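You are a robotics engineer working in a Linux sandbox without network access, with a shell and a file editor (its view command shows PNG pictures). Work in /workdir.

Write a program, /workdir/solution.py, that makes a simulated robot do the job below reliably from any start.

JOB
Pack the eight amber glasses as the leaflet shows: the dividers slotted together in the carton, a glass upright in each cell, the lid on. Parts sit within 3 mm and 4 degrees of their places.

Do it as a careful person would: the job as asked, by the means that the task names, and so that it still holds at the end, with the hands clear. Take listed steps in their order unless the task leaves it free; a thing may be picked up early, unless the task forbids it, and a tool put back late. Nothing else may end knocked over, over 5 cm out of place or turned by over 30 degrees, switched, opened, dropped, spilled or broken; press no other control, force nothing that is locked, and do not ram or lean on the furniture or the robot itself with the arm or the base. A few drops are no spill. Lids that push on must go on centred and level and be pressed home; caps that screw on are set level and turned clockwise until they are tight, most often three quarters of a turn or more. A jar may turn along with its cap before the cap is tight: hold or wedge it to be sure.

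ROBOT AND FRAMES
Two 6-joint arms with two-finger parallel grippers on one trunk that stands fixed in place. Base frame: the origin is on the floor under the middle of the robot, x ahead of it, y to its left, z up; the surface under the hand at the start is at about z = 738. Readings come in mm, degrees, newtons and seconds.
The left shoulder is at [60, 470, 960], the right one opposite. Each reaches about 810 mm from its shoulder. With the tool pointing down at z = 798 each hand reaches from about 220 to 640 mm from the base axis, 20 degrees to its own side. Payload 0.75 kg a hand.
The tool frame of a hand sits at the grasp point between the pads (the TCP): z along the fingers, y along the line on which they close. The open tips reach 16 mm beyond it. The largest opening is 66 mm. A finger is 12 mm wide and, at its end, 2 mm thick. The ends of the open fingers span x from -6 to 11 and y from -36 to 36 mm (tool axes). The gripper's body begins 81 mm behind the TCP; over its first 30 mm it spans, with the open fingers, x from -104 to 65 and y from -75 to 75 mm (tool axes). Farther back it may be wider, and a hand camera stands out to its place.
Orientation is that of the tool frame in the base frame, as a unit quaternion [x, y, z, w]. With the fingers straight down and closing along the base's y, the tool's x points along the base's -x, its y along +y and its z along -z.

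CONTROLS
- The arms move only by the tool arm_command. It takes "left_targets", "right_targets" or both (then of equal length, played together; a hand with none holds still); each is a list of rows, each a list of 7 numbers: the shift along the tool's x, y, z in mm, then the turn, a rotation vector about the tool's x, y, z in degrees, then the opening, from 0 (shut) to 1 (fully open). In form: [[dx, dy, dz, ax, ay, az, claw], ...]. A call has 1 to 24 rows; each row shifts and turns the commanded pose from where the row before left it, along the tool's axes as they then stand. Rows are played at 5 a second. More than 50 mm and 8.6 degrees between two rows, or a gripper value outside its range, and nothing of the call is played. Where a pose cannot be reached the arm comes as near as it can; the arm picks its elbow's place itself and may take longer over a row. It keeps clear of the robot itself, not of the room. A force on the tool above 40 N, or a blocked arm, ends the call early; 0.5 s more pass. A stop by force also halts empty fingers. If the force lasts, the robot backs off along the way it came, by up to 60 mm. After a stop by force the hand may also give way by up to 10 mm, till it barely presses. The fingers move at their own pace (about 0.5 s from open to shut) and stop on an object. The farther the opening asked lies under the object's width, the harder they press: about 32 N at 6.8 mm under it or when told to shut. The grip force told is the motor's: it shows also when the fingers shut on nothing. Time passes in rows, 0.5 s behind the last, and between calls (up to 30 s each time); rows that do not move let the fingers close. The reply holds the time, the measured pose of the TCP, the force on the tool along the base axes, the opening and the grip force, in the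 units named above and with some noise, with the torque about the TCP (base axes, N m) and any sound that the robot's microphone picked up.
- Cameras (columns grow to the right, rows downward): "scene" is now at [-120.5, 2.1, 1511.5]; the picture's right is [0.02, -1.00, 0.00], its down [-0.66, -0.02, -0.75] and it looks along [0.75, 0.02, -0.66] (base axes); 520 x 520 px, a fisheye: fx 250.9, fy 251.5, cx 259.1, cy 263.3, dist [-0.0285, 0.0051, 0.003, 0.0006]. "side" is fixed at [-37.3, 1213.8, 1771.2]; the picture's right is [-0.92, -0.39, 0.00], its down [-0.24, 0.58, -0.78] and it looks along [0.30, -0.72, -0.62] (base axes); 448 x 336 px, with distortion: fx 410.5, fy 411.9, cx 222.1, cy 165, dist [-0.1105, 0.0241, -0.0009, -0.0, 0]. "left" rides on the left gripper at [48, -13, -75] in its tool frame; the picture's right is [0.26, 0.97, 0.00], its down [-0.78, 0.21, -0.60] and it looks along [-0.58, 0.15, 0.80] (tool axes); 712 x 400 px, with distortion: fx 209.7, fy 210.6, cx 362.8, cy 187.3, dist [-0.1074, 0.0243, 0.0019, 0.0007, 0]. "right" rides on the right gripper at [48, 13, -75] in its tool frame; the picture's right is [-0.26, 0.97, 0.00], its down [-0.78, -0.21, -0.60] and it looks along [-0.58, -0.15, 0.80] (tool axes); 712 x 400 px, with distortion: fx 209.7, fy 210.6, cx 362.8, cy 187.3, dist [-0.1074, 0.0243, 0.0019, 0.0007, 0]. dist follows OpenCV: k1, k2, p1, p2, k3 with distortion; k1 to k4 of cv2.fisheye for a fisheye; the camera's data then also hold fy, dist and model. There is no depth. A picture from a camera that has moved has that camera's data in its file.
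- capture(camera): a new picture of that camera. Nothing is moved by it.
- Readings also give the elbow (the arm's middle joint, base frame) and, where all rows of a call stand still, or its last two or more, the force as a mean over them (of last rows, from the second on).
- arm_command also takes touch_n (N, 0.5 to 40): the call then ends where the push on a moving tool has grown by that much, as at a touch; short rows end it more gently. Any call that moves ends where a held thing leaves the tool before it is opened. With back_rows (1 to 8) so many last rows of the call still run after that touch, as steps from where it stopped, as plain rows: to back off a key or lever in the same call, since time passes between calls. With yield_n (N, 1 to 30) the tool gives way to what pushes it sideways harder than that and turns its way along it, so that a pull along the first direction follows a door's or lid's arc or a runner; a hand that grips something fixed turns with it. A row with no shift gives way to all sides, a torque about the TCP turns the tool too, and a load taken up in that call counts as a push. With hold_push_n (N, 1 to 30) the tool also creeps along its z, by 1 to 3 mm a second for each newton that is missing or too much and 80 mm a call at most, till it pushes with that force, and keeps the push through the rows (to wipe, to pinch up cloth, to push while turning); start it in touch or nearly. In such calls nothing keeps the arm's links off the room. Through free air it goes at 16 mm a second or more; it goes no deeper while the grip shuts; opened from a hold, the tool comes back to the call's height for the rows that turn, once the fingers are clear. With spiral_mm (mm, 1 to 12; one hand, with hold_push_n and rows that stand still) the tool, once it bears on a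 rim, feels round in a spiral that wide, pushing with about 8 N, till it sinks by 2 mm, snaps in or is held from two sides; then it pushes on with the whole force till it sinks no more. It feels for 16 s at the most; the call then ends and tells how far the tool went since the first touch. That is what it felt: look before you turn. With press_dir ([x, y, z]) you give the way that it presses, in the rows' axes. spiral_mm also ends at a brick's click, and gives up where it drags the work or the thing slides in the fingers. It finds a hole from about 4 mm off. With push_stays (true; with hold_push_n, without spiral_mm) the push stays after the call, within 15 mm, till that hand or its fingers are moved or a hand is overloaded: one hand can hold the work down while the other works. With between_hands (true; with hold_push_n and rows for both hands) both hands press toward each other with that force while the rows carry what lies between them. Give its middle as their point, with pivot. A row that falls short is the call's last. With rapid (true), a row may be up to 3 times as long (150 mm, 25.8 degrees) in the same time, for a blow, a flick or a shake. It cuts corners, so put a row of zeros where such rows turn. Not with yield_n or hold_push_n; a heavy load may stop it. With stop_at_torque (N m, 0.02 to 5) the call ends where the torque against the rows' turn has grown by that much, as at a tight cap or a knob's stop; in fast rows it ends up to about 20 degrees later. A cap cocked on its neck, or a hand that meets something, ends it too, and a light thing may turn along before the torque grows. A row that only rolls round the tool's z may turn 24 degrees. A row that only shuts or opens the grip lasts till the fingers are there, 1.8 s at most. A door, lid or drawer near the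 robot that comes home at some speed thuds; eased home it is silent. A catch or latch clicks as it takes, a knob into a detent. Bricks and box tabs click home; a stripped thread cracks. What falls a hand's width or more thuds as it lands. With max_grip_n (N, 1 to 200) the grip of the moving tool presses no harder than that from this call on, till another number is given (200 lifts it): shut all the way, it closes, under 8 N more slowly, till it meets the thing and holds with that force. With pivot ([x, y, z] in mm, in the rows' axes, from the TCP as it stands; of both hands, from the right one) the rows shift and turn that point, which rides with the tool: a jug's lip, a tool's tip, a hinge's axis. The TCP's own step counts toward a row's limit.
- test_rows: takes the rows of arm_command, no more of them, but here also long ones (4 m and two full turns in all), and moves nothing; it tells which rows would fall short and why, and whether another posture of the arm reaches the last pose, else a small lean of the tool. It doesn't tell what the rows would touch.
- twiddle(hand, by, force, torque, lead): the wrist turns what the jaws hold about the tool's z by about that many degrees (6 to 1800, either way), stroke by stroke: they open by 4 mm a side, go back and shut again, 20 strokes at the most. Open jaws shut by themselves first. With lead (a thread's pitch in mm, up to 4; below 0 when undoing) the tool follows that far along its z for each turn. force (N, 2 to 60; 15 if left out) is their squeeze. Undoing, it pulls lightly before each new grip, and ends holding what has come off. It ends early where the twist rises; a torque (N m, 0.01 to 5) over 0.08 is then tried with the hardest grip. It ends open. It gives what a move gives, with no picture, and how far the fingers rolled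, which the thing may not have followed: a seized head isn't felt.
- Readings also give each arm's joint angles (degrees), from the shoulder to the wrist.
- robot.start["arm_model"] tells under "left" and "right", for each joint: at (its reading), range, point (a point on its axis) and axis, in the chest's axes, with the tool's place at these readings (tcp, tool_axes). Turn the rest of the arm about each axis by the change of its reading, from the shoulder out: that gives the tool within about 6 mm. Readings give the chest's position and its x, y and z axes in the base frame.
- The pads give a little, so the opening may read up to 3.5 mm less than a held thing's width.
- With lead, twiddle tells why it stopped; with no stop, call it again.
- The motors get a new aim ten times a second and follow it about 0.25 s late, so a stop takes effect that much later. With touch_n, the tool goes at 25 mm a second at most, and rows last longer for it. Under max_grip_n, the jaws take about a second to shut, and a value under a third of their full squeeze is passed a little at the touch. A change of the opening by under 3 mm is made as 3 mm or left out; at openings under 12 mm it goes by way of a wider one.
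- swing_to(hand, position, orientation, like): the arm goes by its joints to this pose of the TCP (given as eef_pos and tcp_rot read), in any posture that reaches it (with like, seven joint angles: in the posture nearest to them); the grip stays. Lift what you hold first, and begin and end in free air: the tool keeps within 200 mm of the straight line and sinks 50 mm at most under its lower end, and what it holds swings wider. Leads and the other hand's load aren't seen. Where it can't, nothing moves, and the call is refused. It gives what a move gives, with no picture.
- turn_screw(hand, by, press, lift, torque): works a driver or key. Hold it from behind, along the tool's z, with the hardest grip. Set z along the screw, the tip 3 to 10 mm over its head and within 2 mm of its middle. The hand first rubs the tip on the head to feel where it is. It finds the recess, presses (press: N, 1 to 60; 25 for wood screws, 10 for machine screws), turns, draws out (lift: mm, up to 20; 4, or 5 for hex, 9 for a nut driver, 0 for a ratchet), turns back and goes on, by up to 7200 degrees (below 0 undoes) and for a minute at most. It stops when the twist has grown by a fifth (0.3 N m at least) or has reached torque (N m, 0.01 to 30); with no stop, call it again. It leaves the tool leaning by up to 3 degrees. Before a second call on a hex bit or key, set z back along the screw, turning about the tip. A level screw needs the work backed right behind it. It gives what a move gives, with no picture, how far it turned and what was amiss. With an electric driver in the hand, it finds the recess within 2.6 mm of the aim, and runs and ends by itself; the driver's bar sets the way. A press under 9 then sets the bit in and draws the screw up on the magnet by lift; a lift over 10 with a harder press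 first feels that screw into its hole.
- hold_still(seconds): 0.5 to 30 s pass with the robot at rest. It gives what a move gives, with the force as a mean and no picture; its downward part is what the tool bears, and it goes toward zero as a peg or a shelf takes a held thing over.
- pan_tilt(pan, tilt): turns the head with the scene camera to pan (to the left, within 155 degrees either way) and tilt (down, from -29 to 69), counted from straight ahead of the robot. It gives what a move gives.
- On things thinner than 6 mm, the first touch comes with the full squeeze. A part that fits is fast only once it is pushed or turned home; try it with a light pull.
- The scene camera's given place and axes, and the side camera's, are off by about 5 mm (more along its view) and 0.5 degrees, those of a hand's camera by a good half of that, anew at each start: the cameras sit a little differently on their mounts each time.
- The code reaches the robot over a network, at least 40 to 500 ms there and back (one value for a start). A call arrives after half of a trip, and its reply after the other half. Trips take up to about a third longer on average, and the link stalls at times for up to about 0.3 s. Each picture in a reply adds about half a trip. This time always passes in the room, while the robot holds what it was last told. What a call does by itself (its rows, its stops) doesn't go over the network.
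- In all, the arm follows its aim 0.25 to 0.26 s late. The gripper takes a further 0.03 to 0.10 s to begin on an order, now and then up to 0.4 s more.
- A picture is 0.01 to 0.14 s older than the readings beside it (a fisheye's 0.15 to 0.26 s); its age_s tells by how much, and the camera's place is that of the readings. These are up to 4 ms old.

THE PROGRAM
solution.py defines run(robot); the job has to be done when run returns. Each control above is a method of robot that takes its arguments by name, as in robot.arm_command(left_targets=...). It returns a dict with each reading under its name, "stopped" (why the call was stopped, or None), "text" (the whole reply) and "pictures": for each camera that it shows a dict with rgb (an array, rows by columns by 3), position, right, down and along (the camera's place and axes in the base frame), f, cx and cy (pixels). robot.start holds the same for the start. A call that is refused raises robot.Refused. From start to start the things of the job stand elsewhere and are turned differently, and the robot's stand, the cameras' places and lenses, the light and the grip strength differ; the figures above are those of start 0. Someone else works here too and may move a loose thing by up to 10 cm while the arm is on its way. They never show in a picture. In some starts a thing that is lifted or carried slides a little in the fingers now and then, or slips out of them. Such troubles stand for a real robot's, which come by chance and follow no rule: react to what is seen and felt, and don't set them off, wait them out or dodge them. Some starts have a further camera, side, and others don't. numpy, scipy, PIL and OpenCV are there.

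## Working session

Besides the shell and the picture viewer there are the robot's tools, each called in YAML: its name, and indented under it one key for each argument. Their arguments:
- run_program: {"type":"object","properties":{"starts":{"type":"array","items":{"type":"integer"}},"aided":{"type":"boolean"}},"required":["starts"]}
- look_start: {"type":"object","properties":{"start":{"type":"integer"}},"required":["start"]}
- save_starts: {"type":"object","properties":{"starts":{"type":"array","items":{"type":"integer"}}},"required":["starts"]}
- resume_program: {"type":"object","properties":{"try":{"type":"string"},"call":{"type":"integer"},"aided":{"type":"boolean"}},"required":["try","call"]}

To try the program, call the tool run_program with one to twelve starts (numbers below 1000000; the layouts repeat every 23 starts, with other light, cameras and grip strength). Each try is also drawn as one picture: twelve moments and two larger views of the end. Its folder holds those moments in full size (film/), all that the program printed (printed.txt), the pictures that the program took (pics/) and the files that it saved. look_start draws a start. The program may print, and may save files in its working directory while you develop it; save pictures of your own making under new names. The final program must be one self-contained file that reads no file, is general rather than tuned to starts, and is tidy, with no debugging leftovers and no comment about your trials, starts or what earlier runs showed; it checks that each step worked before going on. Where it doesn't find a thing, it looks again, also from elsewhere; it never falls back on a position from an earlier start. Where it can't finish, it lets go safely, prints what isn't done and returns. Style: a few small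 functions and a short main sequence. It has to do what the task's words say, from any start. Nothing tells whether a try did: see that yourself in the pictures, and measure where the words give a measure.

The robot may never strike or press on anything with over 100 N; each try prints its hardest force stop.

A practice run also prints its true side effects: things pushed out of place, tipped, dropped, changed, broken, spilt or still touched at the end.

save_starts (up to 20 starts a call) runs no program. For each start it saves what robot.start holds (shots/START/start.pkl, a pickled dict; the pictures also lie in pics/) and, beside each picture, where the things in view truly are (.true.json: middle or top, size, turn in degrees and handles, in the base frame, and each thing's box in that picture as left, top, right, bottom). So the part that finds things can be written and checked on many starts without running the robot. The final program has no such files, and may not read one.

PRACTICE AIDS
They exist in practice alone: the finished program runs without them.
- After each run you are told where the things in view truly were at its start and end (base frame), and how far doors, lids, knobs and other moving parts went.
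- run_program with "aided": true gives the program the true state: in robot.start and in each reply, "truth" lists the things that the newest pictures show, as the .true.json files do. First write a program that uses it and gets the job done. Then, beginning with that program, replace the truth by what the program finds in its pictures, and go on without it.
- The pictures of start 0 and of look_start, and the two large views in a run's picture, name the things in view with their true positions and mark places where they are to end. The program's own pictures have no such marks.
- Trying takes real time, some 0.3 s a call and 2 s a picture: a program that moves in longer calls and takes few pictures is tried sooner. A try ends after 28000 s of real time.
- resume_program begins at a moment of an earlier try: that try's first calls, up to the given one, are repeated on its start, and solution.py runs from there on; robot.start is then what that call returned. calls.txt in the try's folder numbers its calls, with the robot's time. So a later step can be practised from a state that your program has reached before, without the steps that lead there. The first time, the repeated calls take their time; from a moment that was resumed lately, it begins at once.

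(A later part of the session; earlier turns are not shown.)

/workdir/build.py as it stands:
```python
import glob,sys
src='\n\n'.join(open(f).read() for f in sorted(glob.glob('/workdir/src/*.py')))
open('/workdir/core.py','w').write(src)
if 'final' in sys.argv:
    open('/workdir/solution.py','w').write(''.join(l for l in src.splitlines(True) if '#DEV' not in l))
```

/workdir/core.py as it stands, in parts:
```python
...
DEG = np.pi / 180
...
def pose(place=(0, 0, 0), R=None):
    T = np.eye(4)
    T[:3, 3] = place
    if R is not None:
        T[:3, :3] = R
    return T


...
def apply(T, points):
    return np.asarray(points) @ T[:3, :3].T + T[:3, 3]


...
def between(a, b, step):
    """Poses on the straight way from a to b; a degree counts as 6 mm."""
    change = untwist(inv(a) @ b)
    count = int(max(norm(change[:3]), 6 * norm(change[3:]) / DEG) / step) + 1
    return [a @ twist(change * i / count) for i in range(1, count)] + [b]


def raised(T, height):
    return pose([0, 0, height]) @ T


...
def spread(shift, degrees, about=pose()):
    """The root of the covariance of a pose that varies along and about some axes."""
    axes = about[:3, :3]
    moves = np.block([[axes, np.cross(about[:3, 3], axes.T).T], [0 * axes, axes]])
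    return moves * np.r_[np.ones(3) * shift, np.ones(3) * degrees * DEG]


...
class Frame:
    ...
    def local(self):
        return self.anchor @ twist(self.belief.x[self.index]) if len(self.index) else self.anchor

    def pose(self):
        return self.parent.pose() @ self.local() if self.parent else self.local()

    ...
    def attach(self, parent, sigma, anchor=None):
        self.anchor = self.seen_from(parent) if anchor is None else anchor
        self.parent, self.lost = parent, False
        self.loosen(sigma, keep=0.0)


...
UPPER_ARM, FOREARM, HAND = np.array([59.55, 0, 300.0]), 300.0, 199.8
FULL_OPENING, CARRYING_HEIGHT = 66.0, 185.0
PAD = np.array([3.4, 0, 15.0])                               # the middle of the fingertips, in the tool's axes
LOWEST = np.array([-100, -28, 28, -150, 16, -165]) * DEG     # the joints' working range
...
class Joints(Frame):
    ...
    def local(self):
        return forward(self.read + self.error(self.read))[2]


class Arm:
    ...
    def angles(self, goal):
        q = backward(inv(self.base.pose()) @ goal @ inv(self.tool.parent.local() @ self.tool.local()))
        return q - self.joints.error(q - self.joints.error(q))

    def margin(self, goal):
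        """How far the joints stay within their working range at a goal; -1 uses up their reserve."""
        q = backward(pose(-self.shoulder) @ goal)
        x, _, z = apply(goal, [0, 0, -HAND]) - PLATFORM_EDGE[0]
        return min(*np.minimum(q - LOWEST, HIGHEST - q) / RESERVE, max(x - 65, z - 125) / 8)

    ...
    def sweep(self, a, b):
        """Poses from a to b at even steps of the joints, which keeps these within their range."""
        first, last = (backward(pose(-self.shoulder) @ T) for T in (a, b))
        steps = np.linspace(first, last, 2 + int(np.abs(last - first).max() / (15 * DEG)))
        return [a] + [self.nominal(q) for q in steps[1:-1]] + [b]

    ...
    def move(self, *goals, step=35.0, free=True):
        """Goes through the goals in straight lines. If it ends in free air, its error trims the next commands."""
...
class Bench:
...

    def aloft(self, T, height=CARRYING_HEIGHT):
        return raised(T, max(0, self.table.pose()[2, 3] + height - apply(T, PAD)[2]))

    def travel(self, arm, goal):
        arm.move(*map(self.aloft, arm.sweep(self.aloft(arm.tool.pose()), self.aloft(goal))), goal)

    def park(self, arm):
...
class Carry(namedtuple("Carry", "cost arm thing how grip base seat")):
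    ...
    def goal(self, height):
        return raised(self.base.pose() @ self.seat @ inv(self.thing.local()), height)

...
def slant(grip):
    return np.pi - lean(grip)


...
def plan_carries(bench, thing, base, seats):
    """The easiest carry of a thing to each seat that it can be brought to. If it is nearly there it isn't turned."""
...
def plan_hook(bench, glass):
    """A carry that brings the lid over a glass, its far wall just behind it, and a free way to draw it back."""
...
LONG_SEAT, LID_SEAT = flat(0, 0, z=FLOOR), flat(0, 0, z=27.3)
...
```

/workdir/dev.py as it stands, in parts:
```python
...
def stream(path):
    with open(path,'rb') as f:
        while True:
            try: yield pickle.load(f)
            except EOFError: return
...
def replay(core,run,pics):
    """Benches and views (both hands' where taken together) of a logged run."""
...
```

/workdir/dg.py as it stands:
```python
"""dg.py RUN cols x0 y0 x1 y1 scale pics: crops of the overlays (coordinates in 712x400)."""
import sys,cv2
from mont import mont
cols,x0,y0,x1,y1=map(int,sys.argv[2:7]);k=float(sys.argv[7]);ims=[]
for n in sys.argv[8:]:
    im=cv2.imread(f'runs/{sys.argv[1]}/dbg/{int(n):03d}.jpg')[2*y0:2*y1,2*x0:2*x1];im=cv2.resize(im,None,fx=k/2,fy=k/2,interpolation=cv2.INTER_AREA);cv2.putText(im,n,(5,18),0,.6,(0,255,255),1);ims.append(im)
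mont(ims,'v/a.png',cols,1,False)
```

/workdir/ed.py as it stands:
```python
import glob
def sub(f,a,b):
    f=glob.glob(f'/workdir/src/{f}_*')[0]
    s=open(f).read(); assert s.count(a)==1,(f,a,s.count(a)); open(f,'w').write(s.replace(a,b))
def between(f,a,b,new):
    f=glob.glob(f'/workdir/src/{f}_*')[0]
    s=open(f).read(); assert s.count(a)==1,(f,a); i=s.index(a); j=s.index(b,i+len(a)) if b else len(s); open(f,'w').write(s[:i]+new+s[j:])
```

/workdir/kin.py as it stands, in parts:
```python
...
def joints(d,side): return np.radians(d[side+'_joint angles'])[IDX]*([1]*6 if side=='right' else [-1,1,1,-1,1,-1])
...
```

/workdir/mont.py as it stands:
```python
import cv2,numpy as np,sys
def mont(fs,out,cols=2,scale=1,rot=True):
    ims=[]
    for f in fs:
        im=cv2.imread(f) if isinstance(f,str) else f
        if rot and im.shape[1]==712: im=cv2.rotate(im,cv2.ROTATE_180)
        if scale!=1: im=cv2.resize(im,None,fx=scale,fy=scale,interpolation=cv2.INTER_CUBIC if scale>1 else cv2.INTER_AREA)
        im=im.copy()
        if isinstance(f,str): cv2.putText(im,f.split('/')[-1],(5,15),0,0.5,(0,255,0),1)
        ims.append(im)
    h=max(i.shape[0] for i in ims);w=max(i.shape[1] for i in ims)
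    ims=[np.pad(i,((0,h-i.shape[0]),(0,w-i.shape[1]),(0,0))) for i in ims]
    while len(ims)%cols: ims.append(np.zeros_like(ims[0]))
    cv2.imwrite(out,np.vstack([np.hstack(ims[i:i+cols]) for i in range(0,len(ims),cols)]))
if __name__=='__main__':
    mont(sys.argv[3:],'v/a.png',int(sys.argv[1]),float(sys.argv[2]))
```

```bash
cd /workdir; export OPENBLAS_NUM_THREADS=1; cat > t42.py <<'E'
import sys,dev,core as c,numpy as np
from scipy.spatial.transform import Rotation as Ro
L=list(dev.stream(f'runs/{sys.argv[1]}/calls.pkl'))
a,b=map(int,sys.argv[2:4])
for n in range(a,b+1):
    k,kw,r=L[n]
    if k!='arm_command': print(n,k);continue
    s='left' if 'left_targets' in kw else 'right'
    p=L[n-1][2]
    T=c.pose(p[s+'_eef_pos'],Ro.from_quat(p[s+'_tcp_rot']).as_matrix())
    print(n,s,len(kw[s+'_targets']),'end',r[s+'_eef_pos'],r[s+'_joint angles'],r[s+'_ft_force'])
    for i,row in enumerate(kw[s+'_targets']):
        T=T@c.pose(row[:3],c.rot(np.array(row[3:6])*c.DEG))
        if i%3==0: print('    ',i,T[:3,3].round(),'z',T[:3,2].round(2).tolist(),'y',T[:3,1].round(2).tolist())
E
python3 t42.py 031_start281 510 514; python3 dg.py 031_start281 2 0 0 712 400 0.9 183 184 185 186
```

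```text
510 left 4 end [350.5, 180.1, 847.7] [30.7, 14.9, 0.0, 124.7, 63.8, 34.3, -109.9] [-0.3, 0.0, -7.1]
     0 [351. 178. 841.] z [0.04, -0.62, -0.78] y [1.0, 0.03, 0.03]
     3 [356. 175. 861.] z [0.06, -0.63, -0.78] y [1.0, 0.04, 0.04]
511 left 24 end [383.6, -98.6, 939.0] [68.5, 50.3, 0.0, 41.3, -30.6, 65.4, 56.0] [-6.5, 19.2, -0.9]
     0 [352. 181. 875.] z [0.05, -0.61, -0.79] y [1.0, 0.05, 0.02]
     3 [356. 167. 926.] z [0.02, -0.58, -0.81] y [1.0, 0.08, -0.03]
     6 [368. 129. 927.] z [-0.01, -0.5, -0.87] y [0.98, 0.17, -0.1]
     9 [378.  89. 928.] z [0.02, -0.41, -0.91] y [0.95, 0.3, -0.11]
     12 [387.  49. 929.] z [0.09, -0.32, -0.94] y [0.89, 0.45, -0.07]
     15 [393.   6. 930.] z [0.2, -0.25, -0.95] y [0.79, 0.61, 0.0]
     18 [393. -37. 930.] z [0.33, -0.21, -0.92] y [0.64, 0.76, 0.06]
     21 [385. -79. 930.] z [0.48, -0.2, -0.85] y [0.45, 0.89, 0.05]
512 left 4 end [365.5, -121.8, 939.2] [71.9, 54.0, 0.0, 35.9, -35.5, 66.5, 65.5] [-5.0, 14.2, -1.1]
     0 [ 379. -106.  938.] z [0.61, -0.2, -0.77] y [0.29, 0.96, -0.02]
     3 [ 375. -115.  938.] z [0.64, -0.2, -0.75] y [0.24, 0.97, -0.05]
513 right 24 end [414.4, -326.2, 939.3] [3.1, 14.2, 0.0, 104.6, 39.8, 77.0, -113.6] [-7.6, 0.2, 0.8]
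     0 [ 277. -459. 1079.] z [-0.0, -0.06, -1.0] y [-0.04, 1.0, -0.06]
     3 [ 298. -440. 1062.] z [-0.05, 0.03, -1.0] y [-0.28, 0.96, 0.04]
     6 [ 315. -422. 1047.] z [-0.08, 0.12, -0.99] y [-0.48, 0.86, 0.14]
     9 [ 331. -405. 1032.] z [-0.12, 0.2, -0.97] y [-0.65, 0.72, 0.23]
     12 [ 348. -388. 1017.] z [-0.15, 0.29, -0.95] y [-0.79, 0.54, 0.29]
     15 [ 364. -372. 1001.] z [-0.17, 0.37, -0.91] y [-0.88, 0.35, 0.31]
     18 [ 380. -356.  985.] z [-0.19, 0.45, -0.87] y [-0.95, 0.16, 0.28]
     21 [ 404. -336.  960.] z [-0.19, 0.56, -0.81] y [-0.98, -0.09, 0.17]
514 right 3 end [422.4, -320.8, 929.8] [2.9, 16.8, 0.0, 103.8, 42.4, 76.3, -120.5] [-9.1, -0.2, 1.0]
     0 [ 422. -321.  930.] z [-0.19, 0.65, -0.74] y [-0.96, -0.29, 0.0]
```

View /workdir/v/a.png

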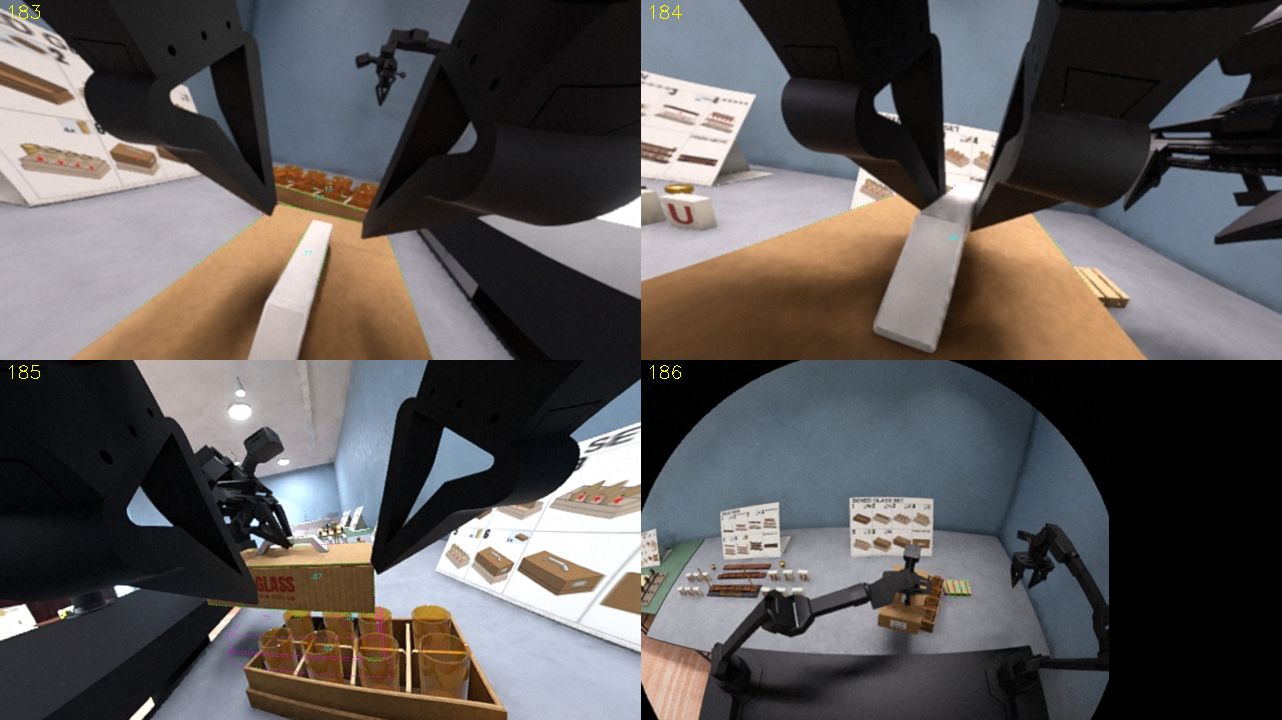

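```bash
cd /workdir; export OPENBLAS_NUM_THREADS=1; awk -F'[][|]' '$2>=568 && $2<=580' runs/031_start288/log.txt | cut -c1-160; python3 t42.py 031_start288 575 577; sed -n 80,120p dev.py; cat src/a_geometry.py | sed -n 1,100p
```

```text
[568|209] == CARRY lid left cost 8.0 slant 40 [387.2 174.9] [376.6 -90.7]
[570|210]  see c71 lid 88 e114,96 [-.2 .3 0 0 0 0] l81
[572|211]  see c83 lid 77 e108,91 [-.1 -.1 0 0 0 -.1] l87 s97
[573|211]  settle [.4 .1 .7]
[573|211] at [-.7 .3 -.4 -.1 .1 -.3]
[574|211] grip 15.3
[580|213]  see carton SLID 0/7 e-167,-84,-84 [0 0 0 0 0 -0.] lid 92/62 e211,180,179 [1 -1.9 -.1 -1.3 .4 1.1] b75 l5
[580|213] TROUBLE a part is not where it should be
575 left 5 end [378.8, 175.8, 844.3] [47.7, 13.8, 0.0, 129.0, -95.6, 11.0, 111.8] [-0.3, -2.1, -4.6]
     0 [385. 169. 840.] z [0.57, -0.34, -0.75] y [0.47, 0.88, -0.04]
     3 [384. 170. 858.] z [0.57, -0.34, -0.75] y [0.47, 0.88, -0.04]
576 left 24 end [379.9, -82.7, 929.8] [49.5, 55.6, 0.0, 33.2, 36.2, 77.4, -68.1] [-12.8, 15.3, -1.9]
     0 [378. 177. 871.] z [0.55, -0.32, -0.77] y [0.47, 0.88, -0.03]
     3 [389. 163. 921.] z [0.52, -0.3, -0.8] y [0.5, 0.86, 0.01]
     6 [416. 119. 921.] z [0.45, -0.26, -0.85] y [0.61, 0.79, 0.08]
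     9 [427.  71. 919.] z [0.33, -0.29, -0.9] y [0.76, 0.65, 0.07]
     12 [427.  21. 919.] z [0.17, -0.34, -0.92] y [0.9, 0.43, 0.0]
     15 [419. -12. 920.] z [0.05, -0.4, -0.91] y [0.97, 0.23, -0.05]
     18 [407. -43. 920.] z [-0.08, -0.46, -0.88] y [1.0, -0.0, -0.09]
     21 [390. -68. 920.] z [-0.22, -0.52, -0.83] y [0.96, -0.25, -0.09]
577 left 3 end [374.0, -88.3, 930.3] [49.6, 58.1, 0.0, 29.3, 38.7, 79.6, -72.5] [-14.0, 15.9, -3.7]
     0 [373. -89. 930.] z [-0.33, -0.56, -0.76] y [0.87, -0.5, -0.02]
def stream(path):
    with open(path,'rb') as f:
        while True:
            try: yield pickle.load(f)
            except EOFError: return
def picture(q,cam): return {**q['pictures'][cam],'rgb':cv2.imdecode(q['pictures'][cam]['rgb'],1)}
def restore(core,start,snap,robot=None):
    no,n,cam,q,s=snap
    class R: pass
    r=R();r.start=start;r.pan_tilt=lambda **k:0;b=core.Bench(r);b.robot=robot;S.core=core
    if s['head'] is not None:
        b.head=core.Camera(b.belief,None,start['pictures']['scene'],core.spread(1,1));b.head.gains=s['head']
    F=b.belief.frames;F=F if len(F)==len(s['frames']) else [f for f in F if f is not b.platform];b.belief.x=s['x'].copy();b.belief.P=s['P'].astype(float)
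    for a in b.arms:
        if 'left_width' in q: a.note(q)
    for f,(a,p,l) in zip(F,s['frames']): f.anchor,f.parent,f.lost=a,(None if p is None else F[p]),l
    for a,t in zip(b.arms,s['arms']): a.joints.read,a.command,a.opening,_,d,a.camera.gains=t;"trim" in d and a.__dict__.update(d)
    return b,core.View(picture(q,cam),b.head if cam=='scene' else b.arms[cam=='left'].camera) if b.head else None

def report(b):
    """Belief and truth of all that is in the carton."""
    c=S.core;T=S.rec.truth or [];C=[t for t in T if t['name']=='glassware carton'];o=[]
    if C: y=c.bearing(b.carton.pose()[:,0]);y+=c.wrap(C[0]['yaw']*c.DEG-y,np.pi);B=c.flat(*C[0]['centre'][:2],np.clip(c.bearing(b.carton.pose()[:,0]),y-.007,y+.007),C[0]['centre'][2]-30)
    for t in b.carton.contents():
        m=c.apply(t.local(),t.shape.middle);g=t.shape is c.GLASS;s=np.round((m[:2]-30*g)/60)*60+30*g
        o.append(f"{name(t)[0]}{(m[:2]-s).round(1)}"+('' if g else f"{c.wrap(c.bearing(t.local()[:,0]),np.pi/2)/c.DEG:.1f}"))
        L=[(c.apply(c.inv(B),u['centre'])[:2]-s,u) for u in T if u['name']==NAMES[name(t)]] if C else []
        if L: e,u=min(L,key=lambda e:np.linalg.norm(e[0]));o[-1]+=f"={e.round(1)}"+('' if g else f"{c.wrap(u['yaw']*c.DEG-y,np.pi/2)/c.DEG:.0f}")
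    return ' '.join(o)
builtins.report=report
def replay(core,run,pics):
    """Benches and views (both hands' where taken together) of a logged run."""
    d='runs/'+run;st=next(stream(d+'/calls.pkl'));builtins.log=print;p=None;V=core.View
    if not hasattr(V,'m1'):
        V.m1=V.match
        def match(v,t): v.last=V.m1(v,t);return v.last
        V.match=match
    for sn in stream(d+'/snaps.pkl'):
        if sn[0] in pics:
            b,v=restore(core,st,sn);b.told=[];b.notes={};pair=p and p[1]==sn[1]-1 and 'scene' not in(p[2],sn[2])
            yield sn[0],b,([V(picture(p[3],p[2]),b.arms[p[2]=='left'].camera)] if pair else [])+[v]
"""Packs eight glasses as the leaflet shows: long divider, short dividers, two rows of glasses, lid.

The edges of the known parts are matched in every picture. One Kalman filter keeps the places of
the parts together with the errors of the arms and cameras, so each look also calibrates the robot.
Lengths are in mm, angles in radians, poses are 4 x 4 matrices.
"""
import itertools
from collections import namedtuple
from contextlib import suppress

import cv2
import numpy as np
from scipy.linalg import block_diag, eigh
from scipy.ndimage import gaussian_filter1d
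from scipy.spatial import ConvexHull
from scipy.spatial.transform import Rotation

# ---------------------------------------------------------------- geometry

DEG = np.pi / 180
DOWN = np.diag([-1.0, 1.0, -1.0])
norm = np.linalg.norm


def rot(vector):
    return cv2.Rodrigues(np.array(vector, float))[0]


def rot_y(angle):
    return rot([0, angle, 0])


def rot_z(angle):
    return rot([0, 0, angle])


def rotvec(R):
    return Rotation.from_matrix(R).as_rotvec()


def pose(place=(0, 0, 0), R=None):
    T = np.eye(4)
    T[:3, 3] = place
    if R is not None:
        T[:3, :3] = R
    return T


def flat(x, y, yaw=0.0, z=0.0):
    return pose([x, y, z], rot_z(yaw))


def inv(T):
    return pose(-T[:3, 3] @ T[:3, :3], T[:3, :3].T)


def apply(T, points):
    return np.asarray(points) @ T[:3, :3].T + T[:3, 3]


def twist(six):
    return pose(six[:3], rot(six[3:]))


def untwist(T):
    return np.r_[T[:3, 3], rotvec(T[:3, :3])]


def between(a, b, step):
    """Poses on the straight way from a to b; a degree counts as 6 mm."""
    change = untwist(inv(a) @ b)
    count = int(max(norm(change[:3]), 6 * norm(change[3:]) / DEG) / step) + 1
    return [a @ twist(change * i / count) for i in range(1, count)] + [b]


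def raised(T, height):
    return pose([0, 0, height]) @ T


def wrap(angle, period=2 * np.pi):
    return (angle + period / 2) % period - period / 2


def bearing(vector):
    return np.arctan2(vector[1], vector[0])


def lean(T):
    return np.arccos(np.clip(T[2, 2], -1, 1))


def grid(xs, ys, z=0.0):
    return np.array(list(itertools.product(xs, ys, [z])), float)


def spread(shift, degrees, about=pose()):
    """The root of the covariance of a pose that varies along and about some axes."""
    axes = about[:3, :3]
    moves = np.block([[axes, np.cross(about[:3, 3], axes.T).T], [0 * axes, axes]])
    return moves * np.r_[np.ones(3) * shift, np.ones(3) * degrees * DEG]
```

```bash
cd /workdir; for f in runs/0[23]*/log.txt; do awk -F'[][|]' -v f=$f '/== CARRY/{last=$0} /locate carton/ && $2>6 && !d {print f, $0, "  AFTER ", substr(last,1,45); d=1}' $f; done | cut -c1-200
```

```text
runs/021_start211/log.txt [24|9] locate carton [1.77] [421.8 31.5 730.7 0 0 -83.6]   AFTER  [16|6] == CARRY carton left cost 1.2 slant 0 
runs/023_start209/log.txt [84|18] locate carton [1.67] [390.3 -118 739.4 0 0 3]   AFTER  
runs/024_start219/log.txt [240|84] locate carton [1.45] [295.9 -78.7 731 0 0 96]   AFTER  [210|79] == CARRY short right cost 2.8 slant 
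runs/025_start219/log.txt [503|183] locate carton []    AFTER  [481|176] == CARRY lid right cost .9 slant 0 
runs/027_start240/log.txt [25|9] locate carton [1.68] [351 -133.8 731.9 0 0 -8.6]   AFTER  [16|6] == CARRY carton right cost .9 slant 0 
runs/027_start249/log.txt [544|199] locate carton [1.04] [351 -86.5 743.1 0 0 89.5]   AFTER  [537|197] == CARRY lid right cost 1.0 slant 0
runs/030_start263/log.txt [25|9] locate carton [1.79] [374.6 -23.6 737.4 0 0 -8.4]   AFTER  [16|6] == CARRY carton right cost .9 slant 0 
runs/030_start269/log.txt [25|9] locate carton [1.66] [382.5 -70.8 740.5 0 0 8.3]   AFTER  [16|6] == CARRY carton right cost .9 slant 0 
runs/031_start281/log.txt [521|186] locate carton []    AFTER  [503|181] == CARRY lid left cost 2.8 slant 40
runs/031_start288/log.txt [584|214] locate carton [1.01] [311.6 -141.7 729.9 0 0 66.1]   AFTER  [568|209] == CARRY lid left cost 8.0 slant 40
```

```bash
cd /workdir; export OPENBLAS_NUM_THREADS=1; grep -E "HOOK|CARRY lid|TROUBLE" runs/031_start295/log.txt | cut -c1-200; cat t41.py; cat x4.py; ls runs/031_start295/film; cat src/b_shapes.py | sed -n 60,161p
```

```text
[454|162] TROUBLE a part is not where it should be
[513|183] HOOK None [765.5 285.7 746.5 0 0 0] 729.3462653524983
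[513|183] == CARRY lid right cost 1.7 slant 30 [666.7 -534.1] [490 0.]
[533|188] TROUBLE a glass was out of reach
[537|189] HOOK [-103.4 -37.6 0] [765.4 286.4 746.6 0 0 0] 729.1064955775754
[537|189] == CARRY lid left cost 1.9 slant 35 [490.5 -.9] [681.9 256]
[552|192] == CARRY lid left cost 1.8 slant 38 [599.5 230.5] [385 175.]
[563|195] TROUBLE a glass was out of reach
[571|198] HOOK [-108.3 -19.1 0] [768.1 320.8 764.7 -66.5 68.3 69.3] 717.7298455056539
[571|198] == CARRY lid left cost 1.6 slant 25 [387.8 174] [689.4 346.6]
[583|201] == CARRY lid left cost 1.0 slant 25 [618.7 325.1] [385 175.]
[594|204] TROUBLE a glass was out of reach
[665|229] == CARRY lid left cost 1.4 slant 20 [385.3 174.1] [319.2 -91.7]
"""Plans the hook and the divider's correction in 273."""
import core,dev,builtins,numpy as np,time
from core import *
R=dev.replay(core,'030_start273',[162,227])
n,b,v=next(R);builtins.log=lambda *a:0
g=[g for g in b.glasses if g.parent is b.table][0];print(six(g.pose()),g.lost)
for x in (683,710,740):
    g.attach(b.table,spread(0,0),flat(x,-11));t=time.time();c,p=plan_hook(b,g);print(c and (c.arm.side,c.cost,slant(c.grip)/DEG,six(c.seat)),p,time.time()-t)
n,b,v=next(R);z=spread(0,0)
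def mv(b,c):
    c=next(iter(c),None)
    if not c: raise Trouble('none')
    print(name(c.thing),c.arm.side,round(c.cost,1),c.thing.pose()[:2,3],(c.base.pose()@c.seat)[:2,3]);c.thing.attach(c.base,z,c.seat)
core.move_part=mv;b.review=lambda:0;core.recover=core.inspect=lambda b:0;builtins.log=lambda *a:0
class R: Refused=KeyError
b.robot=R;see_through(b,recheck)
"""Practice: the whole job, drawing the farthest glass nearer with the lid."""
from core import *
import core,dev,os
def run(robot):
    pc,dn,sv,taboo=core.plan_carries,core.plan_hook,core.survey,[]
    R=lambda b,g:min(norm((g.middle()-a.shoulder)[:2]) for a in b.arms)
    def survey(b):
        r=sv(b);g=max(b.glasses,key=lambda g:R(b,g))
        if R(b,g)>690: taboo.append(g)
        return r
    STEPS["finding the parts"]=[survey]
    core.plan_carries=lambda b,t,*a:iter([]) if t in taboo else pc(b,t,*a)
    def hook(b,t):
        c=dn(b,t);log('HOOK',c[1],six(t.pose()),R(b,t))
        if c[0]: taboo.clear()
        return c
    core.plan_hook=hook;core.run(robot)
00_0s.png
01_51s.png
02_120s.png
03_192s.png
04_380s.png
05_583s.png
06_767s.png
07_911s.png
08_1139s.png
09_1330s.png
10_1493s.png
11_1588s.png
        self.middle = (self.vertices.min(0) + self.vertices.max(0)) / 2
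        self.radius = norm(self.vertices - self.middle, axis=1).max()

    def edges(self, eye):
        return self.points, self.directions

    def samples(self, outward):
        """A few edge points of the shape, grown or shrunk by so much."""
        points = self.points[np.linspace(0, len(self.points) - 1, 64).astype(int)]
        return self.middle + (points - self.middle) * np.maximum(0, 1 + 2 * outward / np.ptp(self.vertices, axis=0))

    def distance(self, points):
        return np.min([(points @ p[:, :3].T + p[:, 3]).max(-1) for p in self.planes], axis=0)

    def cast(self, eye, rays):
        """For each solid: how far along each ray it is met, the normal there, and its tone."""
        for planes, tone in zip(self.planes, self.tones):
            rate = rays @ planes[:, :3].T + 1e-9
            t = -(planes[:, :3] @ eye + planes[:, 3] + 0.15) / rate
            enter = np.where(rate < 0, t, -np.inf)
            first, last = enter.max(1), np.where(rate > 0, t, np.inf).min(1)
            yield np.where((first < last) & (first > 0), first, np.inf), planes[enter.argmax(1), :3], tone


class Tumbler(Shape):
    """A glass: its outline depends on where it is seen from."""

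    def __init__(self):
        rings = self.rings(np.arange(12) * 30 * DEG)
        super().__init__([np.vstack(rings)], list(zip(*rings)), [AMBER], step=2.0)

    def edges(self, eye):
        angles = np.arange(60) * 6 * DEG
        radius = GLASS_FOOT + (GLASS_RIM - GLASS_FOOT) * eye[2] / GLASS_HEIGHT
        half = np.arccos(min(1.0, radius / (norm(eye[:2]) + 1e-6)))
        sides = bearing(eye) + np.array([-half, half] if half else [])
        points, directions = along(list(zip(*self.rings(sides))), self.step)
        return np.vstack([*self.rings(angles), points]), np.vstack(2 * [circle(1, 0, angles + 90 * DEG)] + [directions])

    @staticmethod
    def rings(angles):
        return circle(GLASS_FOOT, 0, angles), circle(GLASS_RIM, GLASS_HEIGHT, angles)


def carton_shape():
    inner, neck, band, bevel = (118.4, 58.4), (122.4, 62.4), (127.1, 67.1), 58.2
    solids = [box(*band, 0, FLOOR)]
    for rings in ([(inner, 0), (inner, bevel), (np.add(inner, 2), RIM), (neck, bevel), (neck, 0)],
                  [(inner, 0), (inner, LEDGE), (band, LEDGE), (band, 0)]):
        sides = zip(*[loop(corners(*size, z)) for size, z in rings])
        solids += [np.reshape(side, (-1, 3)) for side in sides]
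    return Shape(solids, box_lines(*band, 0, LEDGE) + box_lines(*neck, LEDGE, bevel)
                 + loop(corners(*inner, bevel)) + loop(corners(*inner, FLOOR)))


def divider_shape(half, slots, open_up):
    def level(depth):
        return DIVIDER_HEIGHT - depth if open_up else depth

    mouth, bevel, root, corner, back = (level(depth) for depth in (0, 3.5, 26.5, 49, DIVIDER_HEIGHT))
    tabs, left = [], [(-half, root), (-half, mouth)]
    for x in slots:
        tabs.append(left + [(x - 5.5, mouth), (x - 2.6, bevel), (x - 2.6, root)])
        left = [(x + 2.6, root), (x + 2.6, bevel), (x + 5.5, mouth)]
    tabs.append(left + [(half, mouth), (half, root)])
    spine = [(half, corner), (half - 3, back), (3 - half, back), (-half, corner)]
    solids = tabs + [spine + [(-half, root), (half, root)]]
    return Shape([plate(s, 2.05) for s in solids], plate_lines(sum(tabs, []) + spine, 2.05), step=2.0)


def lid_shape():
    bar = box(32, 8.6, HANDLE_TOP - 8, HANDLE_TOP)
    legs = [plate([(32 * s, HANDLE_TOP), (28 * s, HANDLE_TOP - 8), (38 * s, LID_HEIGHT), (47 * s, LID_HEIGHT)], 8.6)
            for s in (1, -1)]
    return Shape([box(127.2, 67.4, 0, LID_HEIGHT), bar, *legs],
                 box_lines(127.2, 67.4, 0, LID_HEIGHT) + loop(corners(28, 8.6, HANDLE_TOP))[::2],
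                 [WALL, BACK, BACK, BACK])


def finger_shape(side):
    tip = [(8.2, 0.5, 16.2), (-1.3, 0.3, 15.9), (8.3, 2.1, 16.2), (-1.3, 2, 15.9)]
    knee = [(19.8, 5.4, -39), (19.6, 23.2, -36.6), (-19, 23.2, -36.6), (-24.6, 6.7, -50.3)]
    heel = [(x, y, z) for x, z in ((27, -46), (26, -56), (-25, -58)) for y in (7, 26)]
    solids = [tip + knee, knee + heel, box(20, 11, -85, -58, 0, 19)]
    lines = np.array([(tip[0], tip[1]), (tip[1], knee[3]), (tip[2], knee[1])])
    return Shape([np.array(s) * [1, side, 1] for s in solids], lines * [1, side, 1], [ROBOT] * 3, step=1.0)


def group_shape(*members):
    return Shape([apply(T, solid) for shape, T in members for solid in shape.solids],
                 np.vstack([apply(T, shape.lines) for shape, T in members]))


def robot_shape(*solids):
    return Shape(solids, tones=[ROBOT] * len(solids))


CARTON, LID, GLASS = carton_shape(), lid_shape(), Tumbler()
LONG, SHORT = divider_shape(117.4, (-PITCH, 0, PITCH), True), divider_shape(57.5, (0,), False)
PLATFORM = Shape([box(181, 700, 0, 835)], tones=[BACK])
BLOCK = Shape([box(40, 64, 0, 22)], box_lines(40, 64, 0, 22))
RACKED = [(shape, flat(0, y, z=8)) for shape, y in ((LONG, -48), (SHORT, -16), (SHORT, 16), (SHORT, 48))]
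```

```bash
cd /workdir; awk -F'[][|]' '$2>=445 && $2<=668' runs/031_start295/log.txt | grep -vE "settle|  see$|offset" | cut -c1-170; python3 dg.py 031_start295 2 0 0 712 400 0.9 189 192 193 197 201 205
```

```text
[448|159]  see c81 c73 b73 l64 l37 s41 s38 s39 s37 g46 g64 g40 g55 glass 54/14 e66,32,32 [0 .6 0 0 0 0]
[448|159] END [.1 -.7 0 -.1 0 -.2] TRUE [0 -.6 0] 0
[449|160] == CARRY glass left cost 1.6 slant 10 [324.4 247.4] [288.8 -62.2]
[452|161]  see c66 glass 45 e60,43 [-1.9 -.3 0 0 0 0]
[454|162]  see c74 glass 0 e-188,-203 [0 0 0 0 0 0.]
[454|162] TROUBLE a part is not where it should be
[458|163] locate glass [1.7, 1.64, 1.26, 1.52] [263.2 263.7 746.7 0 0 0]
[460|164] locate glass [1.67, 1.37, 1.08, 1.03] [267 259.9 746.7 0 0 0]
[462|165]  see c61
[462|165] locate glass [1.64, 1.24] [270.8 263.7 746.7 0 0 0]
[462|165] == CARRY glass left cost 1.7 slant 10 [261.5 263.2] [289 -62.1]
[464|166]  see c80 glass 49 e63,46 [-1 -.5 0 0 0 0]
[466|167]  see c61 glass 43 e58,41 [.1 -.1 0 0 0 0]
[468|167] at [.2 -.2 .9 0 .1 0]
[469|167] grip 40.3
[474|169]  see carton 52/72 e196,163,161 l72 l47 s36 s21 s55 s27 glass 49/69 e134,96,106 [1.5 -.5 .2 -.1 -.7 0]
[478|171]  see carton 59/72 e204,168,169 l79 l86 s42 s41 s54 s38 glass 61/34 e109,76,88 [.1 .1 -.3 .1 .1 0] g86 g39 g70 g38
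[481|173]  see carton 63/69 e202,168,168 l73 l85 s55 s69 s32 glass 55/19 e89,57,68 [-.1 0 .3 0 0 0] g21 g51 g59 g5 g36
[486|173] down [-1.6 1.4 -1.3 -.1 .1 -.1]
[491|175]  see c54 c71 l68 l48 s58 s41 s64 s50 glass 46/14 e62,28,27 [-1.9 1 -.1 0 0 0] g57 g36 g72
[491|175] END [.1 2.5 -.1 0 0 -.1] TRUE [-2.8 -2.1 0] 0
[492|176] == CARRY glass right cost 1.9 slant 0 [286.4 -62.1] [288.8 -62.2]
[495|177]  see carton 55 e86,70 l69 s64 s58 s26 glass 65 e71,54 [-.3 -.2 0 0 0 0]
[497|178]  see carton 48 e74,56 l73 s97 s59 s37 glass 43 e58,41 [.2 .2 -.1 0 0 0] g61 g51 g64 g64 g58 g70
[498|178] at [-.6 0 0 -.1 .2 -.3]
[499|178] grip 41.8
[502|180]  see carton 47/52 e149,117,116 l79 l19 s98 s51 s46 glass 69/18 e93,56,69 [.1 .9 -.3 .7 0 0] g59 g53 g61 g69 g65 g70
[507|180] down [-.1 -1 0 -.1 0 .1]
[512|182]  see c65 c53 l67 l31 s95 s66 s43 glass 59/14 e64,26,31 [-.8 -.9 -.1 0 0 0] g62 g53 g48 g70 g65 g64
[512|182] END [-.5 .1 0 0 0 .1] TRUE [-.4 -.8 0] 0
[513|183] HOOK None [765.5 285.7 746.5 0 0 0] 729.3462653524983
[513|183] == CARRY lid right cost 1.7 slant 30 [666.7 -534.1] [490 0.]
[517|184]  see lid 80 e108,90 [.4 .7 0 0 0 -.2]
[519|185]  see lid 79 e109,92 [.3 .4 0 0 0 .1]
[520|185] at [-.5 -.4 -1.4 -.2 .2 .2]
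[521|185] grip 15.1
[525|186]  see lid 65 e98,84 [-6.4 -3.1 .8 -1.8 4.7 -.6]
[527|187]  see c84 lid 74 e108,88 [-.1 0 0 -.2 .2 -.3] g47
[529|187] down [1 1 -.8 .3 -.1 -.1]
[533|188]  see c78 lid 72 e102,85 [-1.6 .6 -.4 0 .1 .1] g41
[533|188] END [.4 -.6 -.4 -.1 0 0] TRUE [7 8 .4] 0
[533|188] TROUBLE a glass was out of reach
[537|189] HOOK [-103.4 -37.6 0] [765.4 286.4 746.6 0 0 0] 729.1064955775754
[537|189] == CARRY lid left cost 1.9 slant 35 [490.5 -.9] [681.9 256]
[539|190]  see c91 lid 79 e106,89 [-.2 .4 0 0 0 -.2] l88
[541|191]  see c91 lid 74 e104,86 [-.3 0 0 0 0 0] s57 s67 g25 g28
[545|191] at [-.3 0 .3 0 0 0]
[546|191] grip 15.1
[550|192]  see lid 72 e105,88 [4.5 3.5 -5.5 1.8 -3 -1.2]
[552|192] == CARRY lid left cost 1.8 slant 38 [599.5 230.5] [385 175.]
[555|193]  see lid 66 e96,82 [-7.1 -3.8 .1 -2.1 3.9 .1]
[557|194]  see lid 68 e101,84 [-1.1 -.6 .3 -.4 .4 .2]
[559|194] down [5 -1.3 -.9 -.1 -.9 -.2]
[563|195]  see lid 71 e100,83 [-.9 .8 -.3 .1 0 .6]
[563|195] END [2.3 -1.3 -.3 0 0 .4] TRUE [7.1 -8.1 .4] 0
[563|195] TROUBLE a glass was out of reach
[567|196] locate glass [1.81, 1.78, 1.47, 1.38] [763.1 319.1 764.7 -67.6 67.6 70.4]
[569|197] locate glass [1.6, 1.67, .9, .9] [770.8 323 764.7 -67.6 67.6 70.4]
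[571|198] locate glass [1.77, 1.54, 1.26, .88] [770.8 319.1 764.7 -67.6 67.6 70.4]
[571|198] HOOK [-108.3 -19.1 0] [768.1 320.8 764.7 -66.5 68.3 69.3] 717.7298455056539
[571|198] == CARRY lid left cost 1.6 slant 25 [387.8 174] [689.4 346.6]
[573|199]  see lid 77 e105,88 [.1 .4 -.1 0 0 .1]
[575|200]  see lid 69 e98,80 [-.3 -.4 0 -.1 0 0]
[577|200] at [-1.2 .4 -1 0 .1 -.1]
[578|200] grip 15.1
[581|201]  see lid 69 e97,79 [-.2 .1 .2 -.2 .2 -.1]
[583|201] == CARRY lid left cost 1.0 slant 25 [618.7 325.1] [385 175.]
[586|202]  see c19 lid SLID 61 e-124,69 [23.3 -2 4.6 -1.5 -18 -.4]
[588|203]  see c74 lid 79 e108,91 [.9 0 -.1 -.1 0 0] g29
[590|203] down [2.9 -3.3 -1 -.5 -.8 -.4]
[594|204]  see lid 63 e91,74 [0 .2 -.3 0 0 .2]
[594|204] END [.6 -1.4 -.3 0 0 -.2] TRUE [11.9 -2 .4] 0
[594|204] TROUBLE a glass was out of reach
[598|205] locate glass [1.59, 1.61, 1.13, .97] [667.7 387.7 764.5 67.6 67.6 -70.4]
[600|206]  see l81
[600|206] locate glass [1.72, 1.61, .94, .9] [678.1 301.4 764.5 -78.3 60 81.5]
[602|207] locate glass [1.72, 1.49, .89, .88] [678.1 309.1 764.5 -78.3 60 81.5]
[602|207] == CARRY glass left cost 2.3 slant 39 [677.7 305.2] [525 -35.]
[605|208]  see l74 glass 69 e84,68 [0 .3 -.5 -.3 0 0]
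[607|209]  see l81 glass 56 e85,68 [0 -.2 0 .1 0 0]
[608|209] at [-.3 -.1 -1.2 .1 -.1 -.1]
[609|209] grip 39.7
[613|210]  see glass 47 e67,50 [-.1 .2 .1 .3 .2 0]
[615|211]  see b71 glass 19 e20,20 [.1 0 -.2 0 .2 0]
[617|211] down [-.7 -.2 .2 -.1 -.2 -.1]
[621|212]  see glass 67 e84,67 [-1.2 -.2 -.1 0 0 0]
[621|212] END [-1.9 0 -.1 0 0 -.1] TRUE [-12.5 5 0] 0
[622|213] == CARRY glass right cost 2.1 slant 20 [523.1 -35] [289.1 -1.9]
[625|214]  see l92 b77 glass 75 e89,72 [-.3 .3 0 .1 0 0]
[627|215]  see l69 glass 61 e85,68 [0 .1 0 .1 0 0]
[628|215] at [.5 .6 -.2 -.1 .3 .4]
[629|215] grip 40.3
[634|217]  see carton 53/53 e153,120,121 l54 l74 l41 s58 s62 g53 glass 53/27 e102,68,77 [.2 .4 -.2 -.7 .4 0]
[637|219]  see carton 61/51 e163,129,129 l72 l74 l28 s51 s84 g54 g76 glass 57/20 e83,51,57 [0 -.4 .1 -.4 .3 0] g64 g61
[640|221]  see carton 57/41 e150,115,116 l73 l72 l68 s67 s90 g55 g66 glass 76/13 e94,57,58 [.2 .3 .4 1.5 -.9 0] g56 g63
[647|221] down [1.2 .1 0 -.1 -.2 .1]
[652|223]  see c63 c53 l81 l74 l28 s57 s67 g51 g76 glass 69/12 e72,38,53 [-.9 -1.1 -.1 0 0 0] g67 g68
[652|223] END [.1 1 -.1 0 0 .1] TRUE [-1.4 .6 0] 0
[656|224]  see carton 56 e88,71 l82 long 40 e60,38 [0 -.1 0 0 0 0] short 68 e82,63 [0 -.1 0 0 0 .1] short 89 e49,30 [0 .2 0 0 0 0] short 68 e79,62 [0 0 0 0 0 .2] glass 27
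[658|225]  see carton 56 e89,70 l81 long 32 e61,51 [0 0 0 0 0 -0.] short 59 e74,64 [-.2 .1 0 0 0 .1] short 52 e40,38 [-.1 -.1 0 0 0 .2] short SLID 87 e35,58 [-1.3 -.1 0 0
[661|226]  see carton 52 e82,63 l79 long 42 e73,56 [0 .1 0 0 0 0] short 18 e13,-10 [0 0 0 0 0 -0.] short 35 e49,29 [0 -.1 0 0 0 -.3] short 39 e34,26 [-.1 -.1 0 0 0 -.2] g
[663|227]  see carton 58 e89,71 l81 long 65 e84,47 [.1 0 0 0 0 0] short 70 e42,27 [0 -.1 0 0 0 0] short 72 e86,66 [0 -.2 0 0 0 0] short 57 e61,44 [0 -.1 0 0 0 -.4] glass 
[663|227] INSPECT l[.4 -1.1]-.2=[0 -0.]-0 s[.7 .3]-.0=[1 -.4]-0 s[-.3 -.5]-.3=[0 .4]-0 s[-.1 .9]-.6=[0 -0.]-1 g[-.7 -.3]=[-.7 .7] g[.3 .7]=[.7 1.7] g[-.5 .4]=[-.7 .3] g[-
[665|229] == CARRY lid left cost 1.4 slant 20 [385.3 174.1] [319.2 -91.7]
[667|230]  see c70 lid 76 e104,87 [.4 .4 0 0 0 -.1] l56
```

View /workdir/v/a.png

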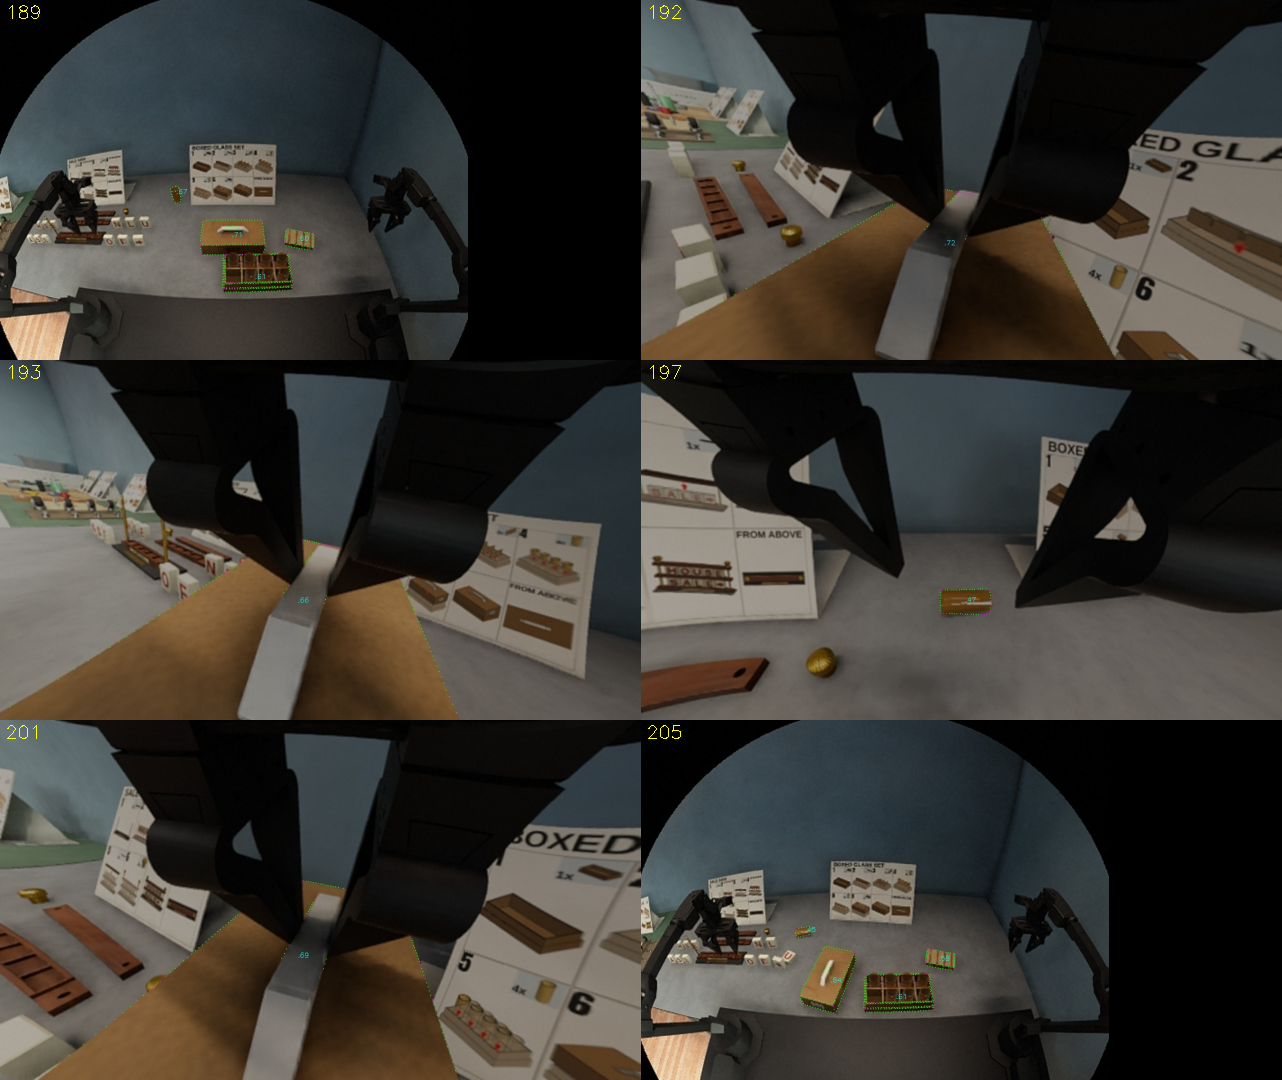

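```bash
cd /workdir; export OPENBLAS_NUM_THREADS=1; cat > t43.py <<'E'
"""Lowest point of the load and margins along travels."""
import core,dev,builtins,numpy as np,sys
from core import *
def show(b,arm,goal):
    load=b.load(arm);way=[];arm.move=lambda *g,**k:way.extend(g)
    b.travel(arm,goal);P=[T for a,c in zip(way,way[1:]) for T in between(a,c,20)]
    print('  low',[round(apply(T@load.local(),load.shape.vertices)[:,2].min()-b.table.pose()[2,3]) for T in P][::2],'margin',round(min(arm.margin(T) for T in P),2),round(arm.margin(goal),2))
for run,pic in (('031_start281',183),('031_start288',211),('031_start295',191)):
    n,b,v=next(dev.replay(core,run,[pic]));builtins.log=lambda *a:0
    c=plan_hook(b,[g for g in b.glasses if g.parent is b.table][0])[0] if '295' in run else next(plan_carries(b,b.lid,b.carton,[LID_SEAT]))
    a=c.arm;a.joints.read=a.angles(b.lid.pose()@c.grip);b.lid.attach(a.tool,spread(0,0));print(run,a.side,round(slant(c.grip)/DEG))
    show(b,a,b.aloft(c.goal(0)))
E
python3 t43.py; cat > /tmp/e.py <<'E'
from ed import *
sub('f','''    def aloft(self, T, height=CARRYING_HEIGHT):
        return raised(T, max(0, self.table.pose()[2, 3] + height - apply(T, PAD)[2]))

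    def travel(self, arm, goal):
        arm.move(*map(self.aloft, arm.sweep(self.aloft(arm.tool.pose()), self.aloft(goal))), goal)
''','''    def aloft(self, T, height=CARRYING_HEIGHT, points=(PAD,)):
        return raised(T, max(0, self.table.pose()[2, 3] + height - apply(T, points)[:, 2].min()))

    def travel(self, arm, goal):
        """Goes to a goal high over the table, and higher still where a load tilts on the way."""
        load = self.load(arm)
        hull = apply(load.local(), load.shape.vertices) if load else [PAD]
        way = map(self.aloft, arm.sweep(self.aloft(arm.tool.pose()), self.aloft(goal)))
        arm.move(*(self.aloft(T, LOAD_HEIGHT, hull) for T in way), goal)
''')
sub('e','FULL_OPENING, CARRYING_HEIGHT = 66.0, 185.0\n','FULL_OPENING = 66.0\nCARRYING_HEIGHT, LOAD_HEIGHT = 185.0, 106.0                  # of the fingertips, and the least of what they hold\n')
E
python3 - < /tmp/e.py; python3 build.py; python3 t43.py; grep -n "GLASS_HEIGHT\b.*=" src/b_shapes.py | head -3
```

```text
031_start281 left 40
  low [101, 87, 77, 70, 65, 62, 60, 61, 64, 63, 64, 67, 71, 77, 84, 93, 103, 108] margin 1.79 1.79
031_start288 left 40
  low [104, 95, 87, 80, 75, 71, 71, 71, 73, 75, 76, 77, 80, 85, 89, 95, 102, 108] margin 0.04 0.04
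031_start295 left 35
  low [105, 100, 95, 91, 87, 85, 83, 81, 81, 81, 81, 81, 81, 83, 84, 87, 91, 94, 100, 105, 108] margin 1.87 2.11
031_start281 left 40
  low [107, 106, 106, 106, 106, 106, 106, 106, 107, 106, 106, 106, 106, 106, 106, 106, 107, 108] margin 1.79 1.79
031_start288 left 40
  low [107, 106, 106, 106, 106, 106, 106, 106, 107, 106, 106, 106, 106, 106, 106, 106, 107, 108] margin 0.04 0.04
031_start295 left 35
  low [108, 107, 106, 106, 106, 106, 106, 106, 106, 106, 106, 106, 106, 106, 106, 106, 106, 106, 107, 108, 108] margin 0.48 2.11
5:GLASS_HEIGHT, GLASS_FOOT, GLASS_RIM = 80.0, 18.7, 21.5
```

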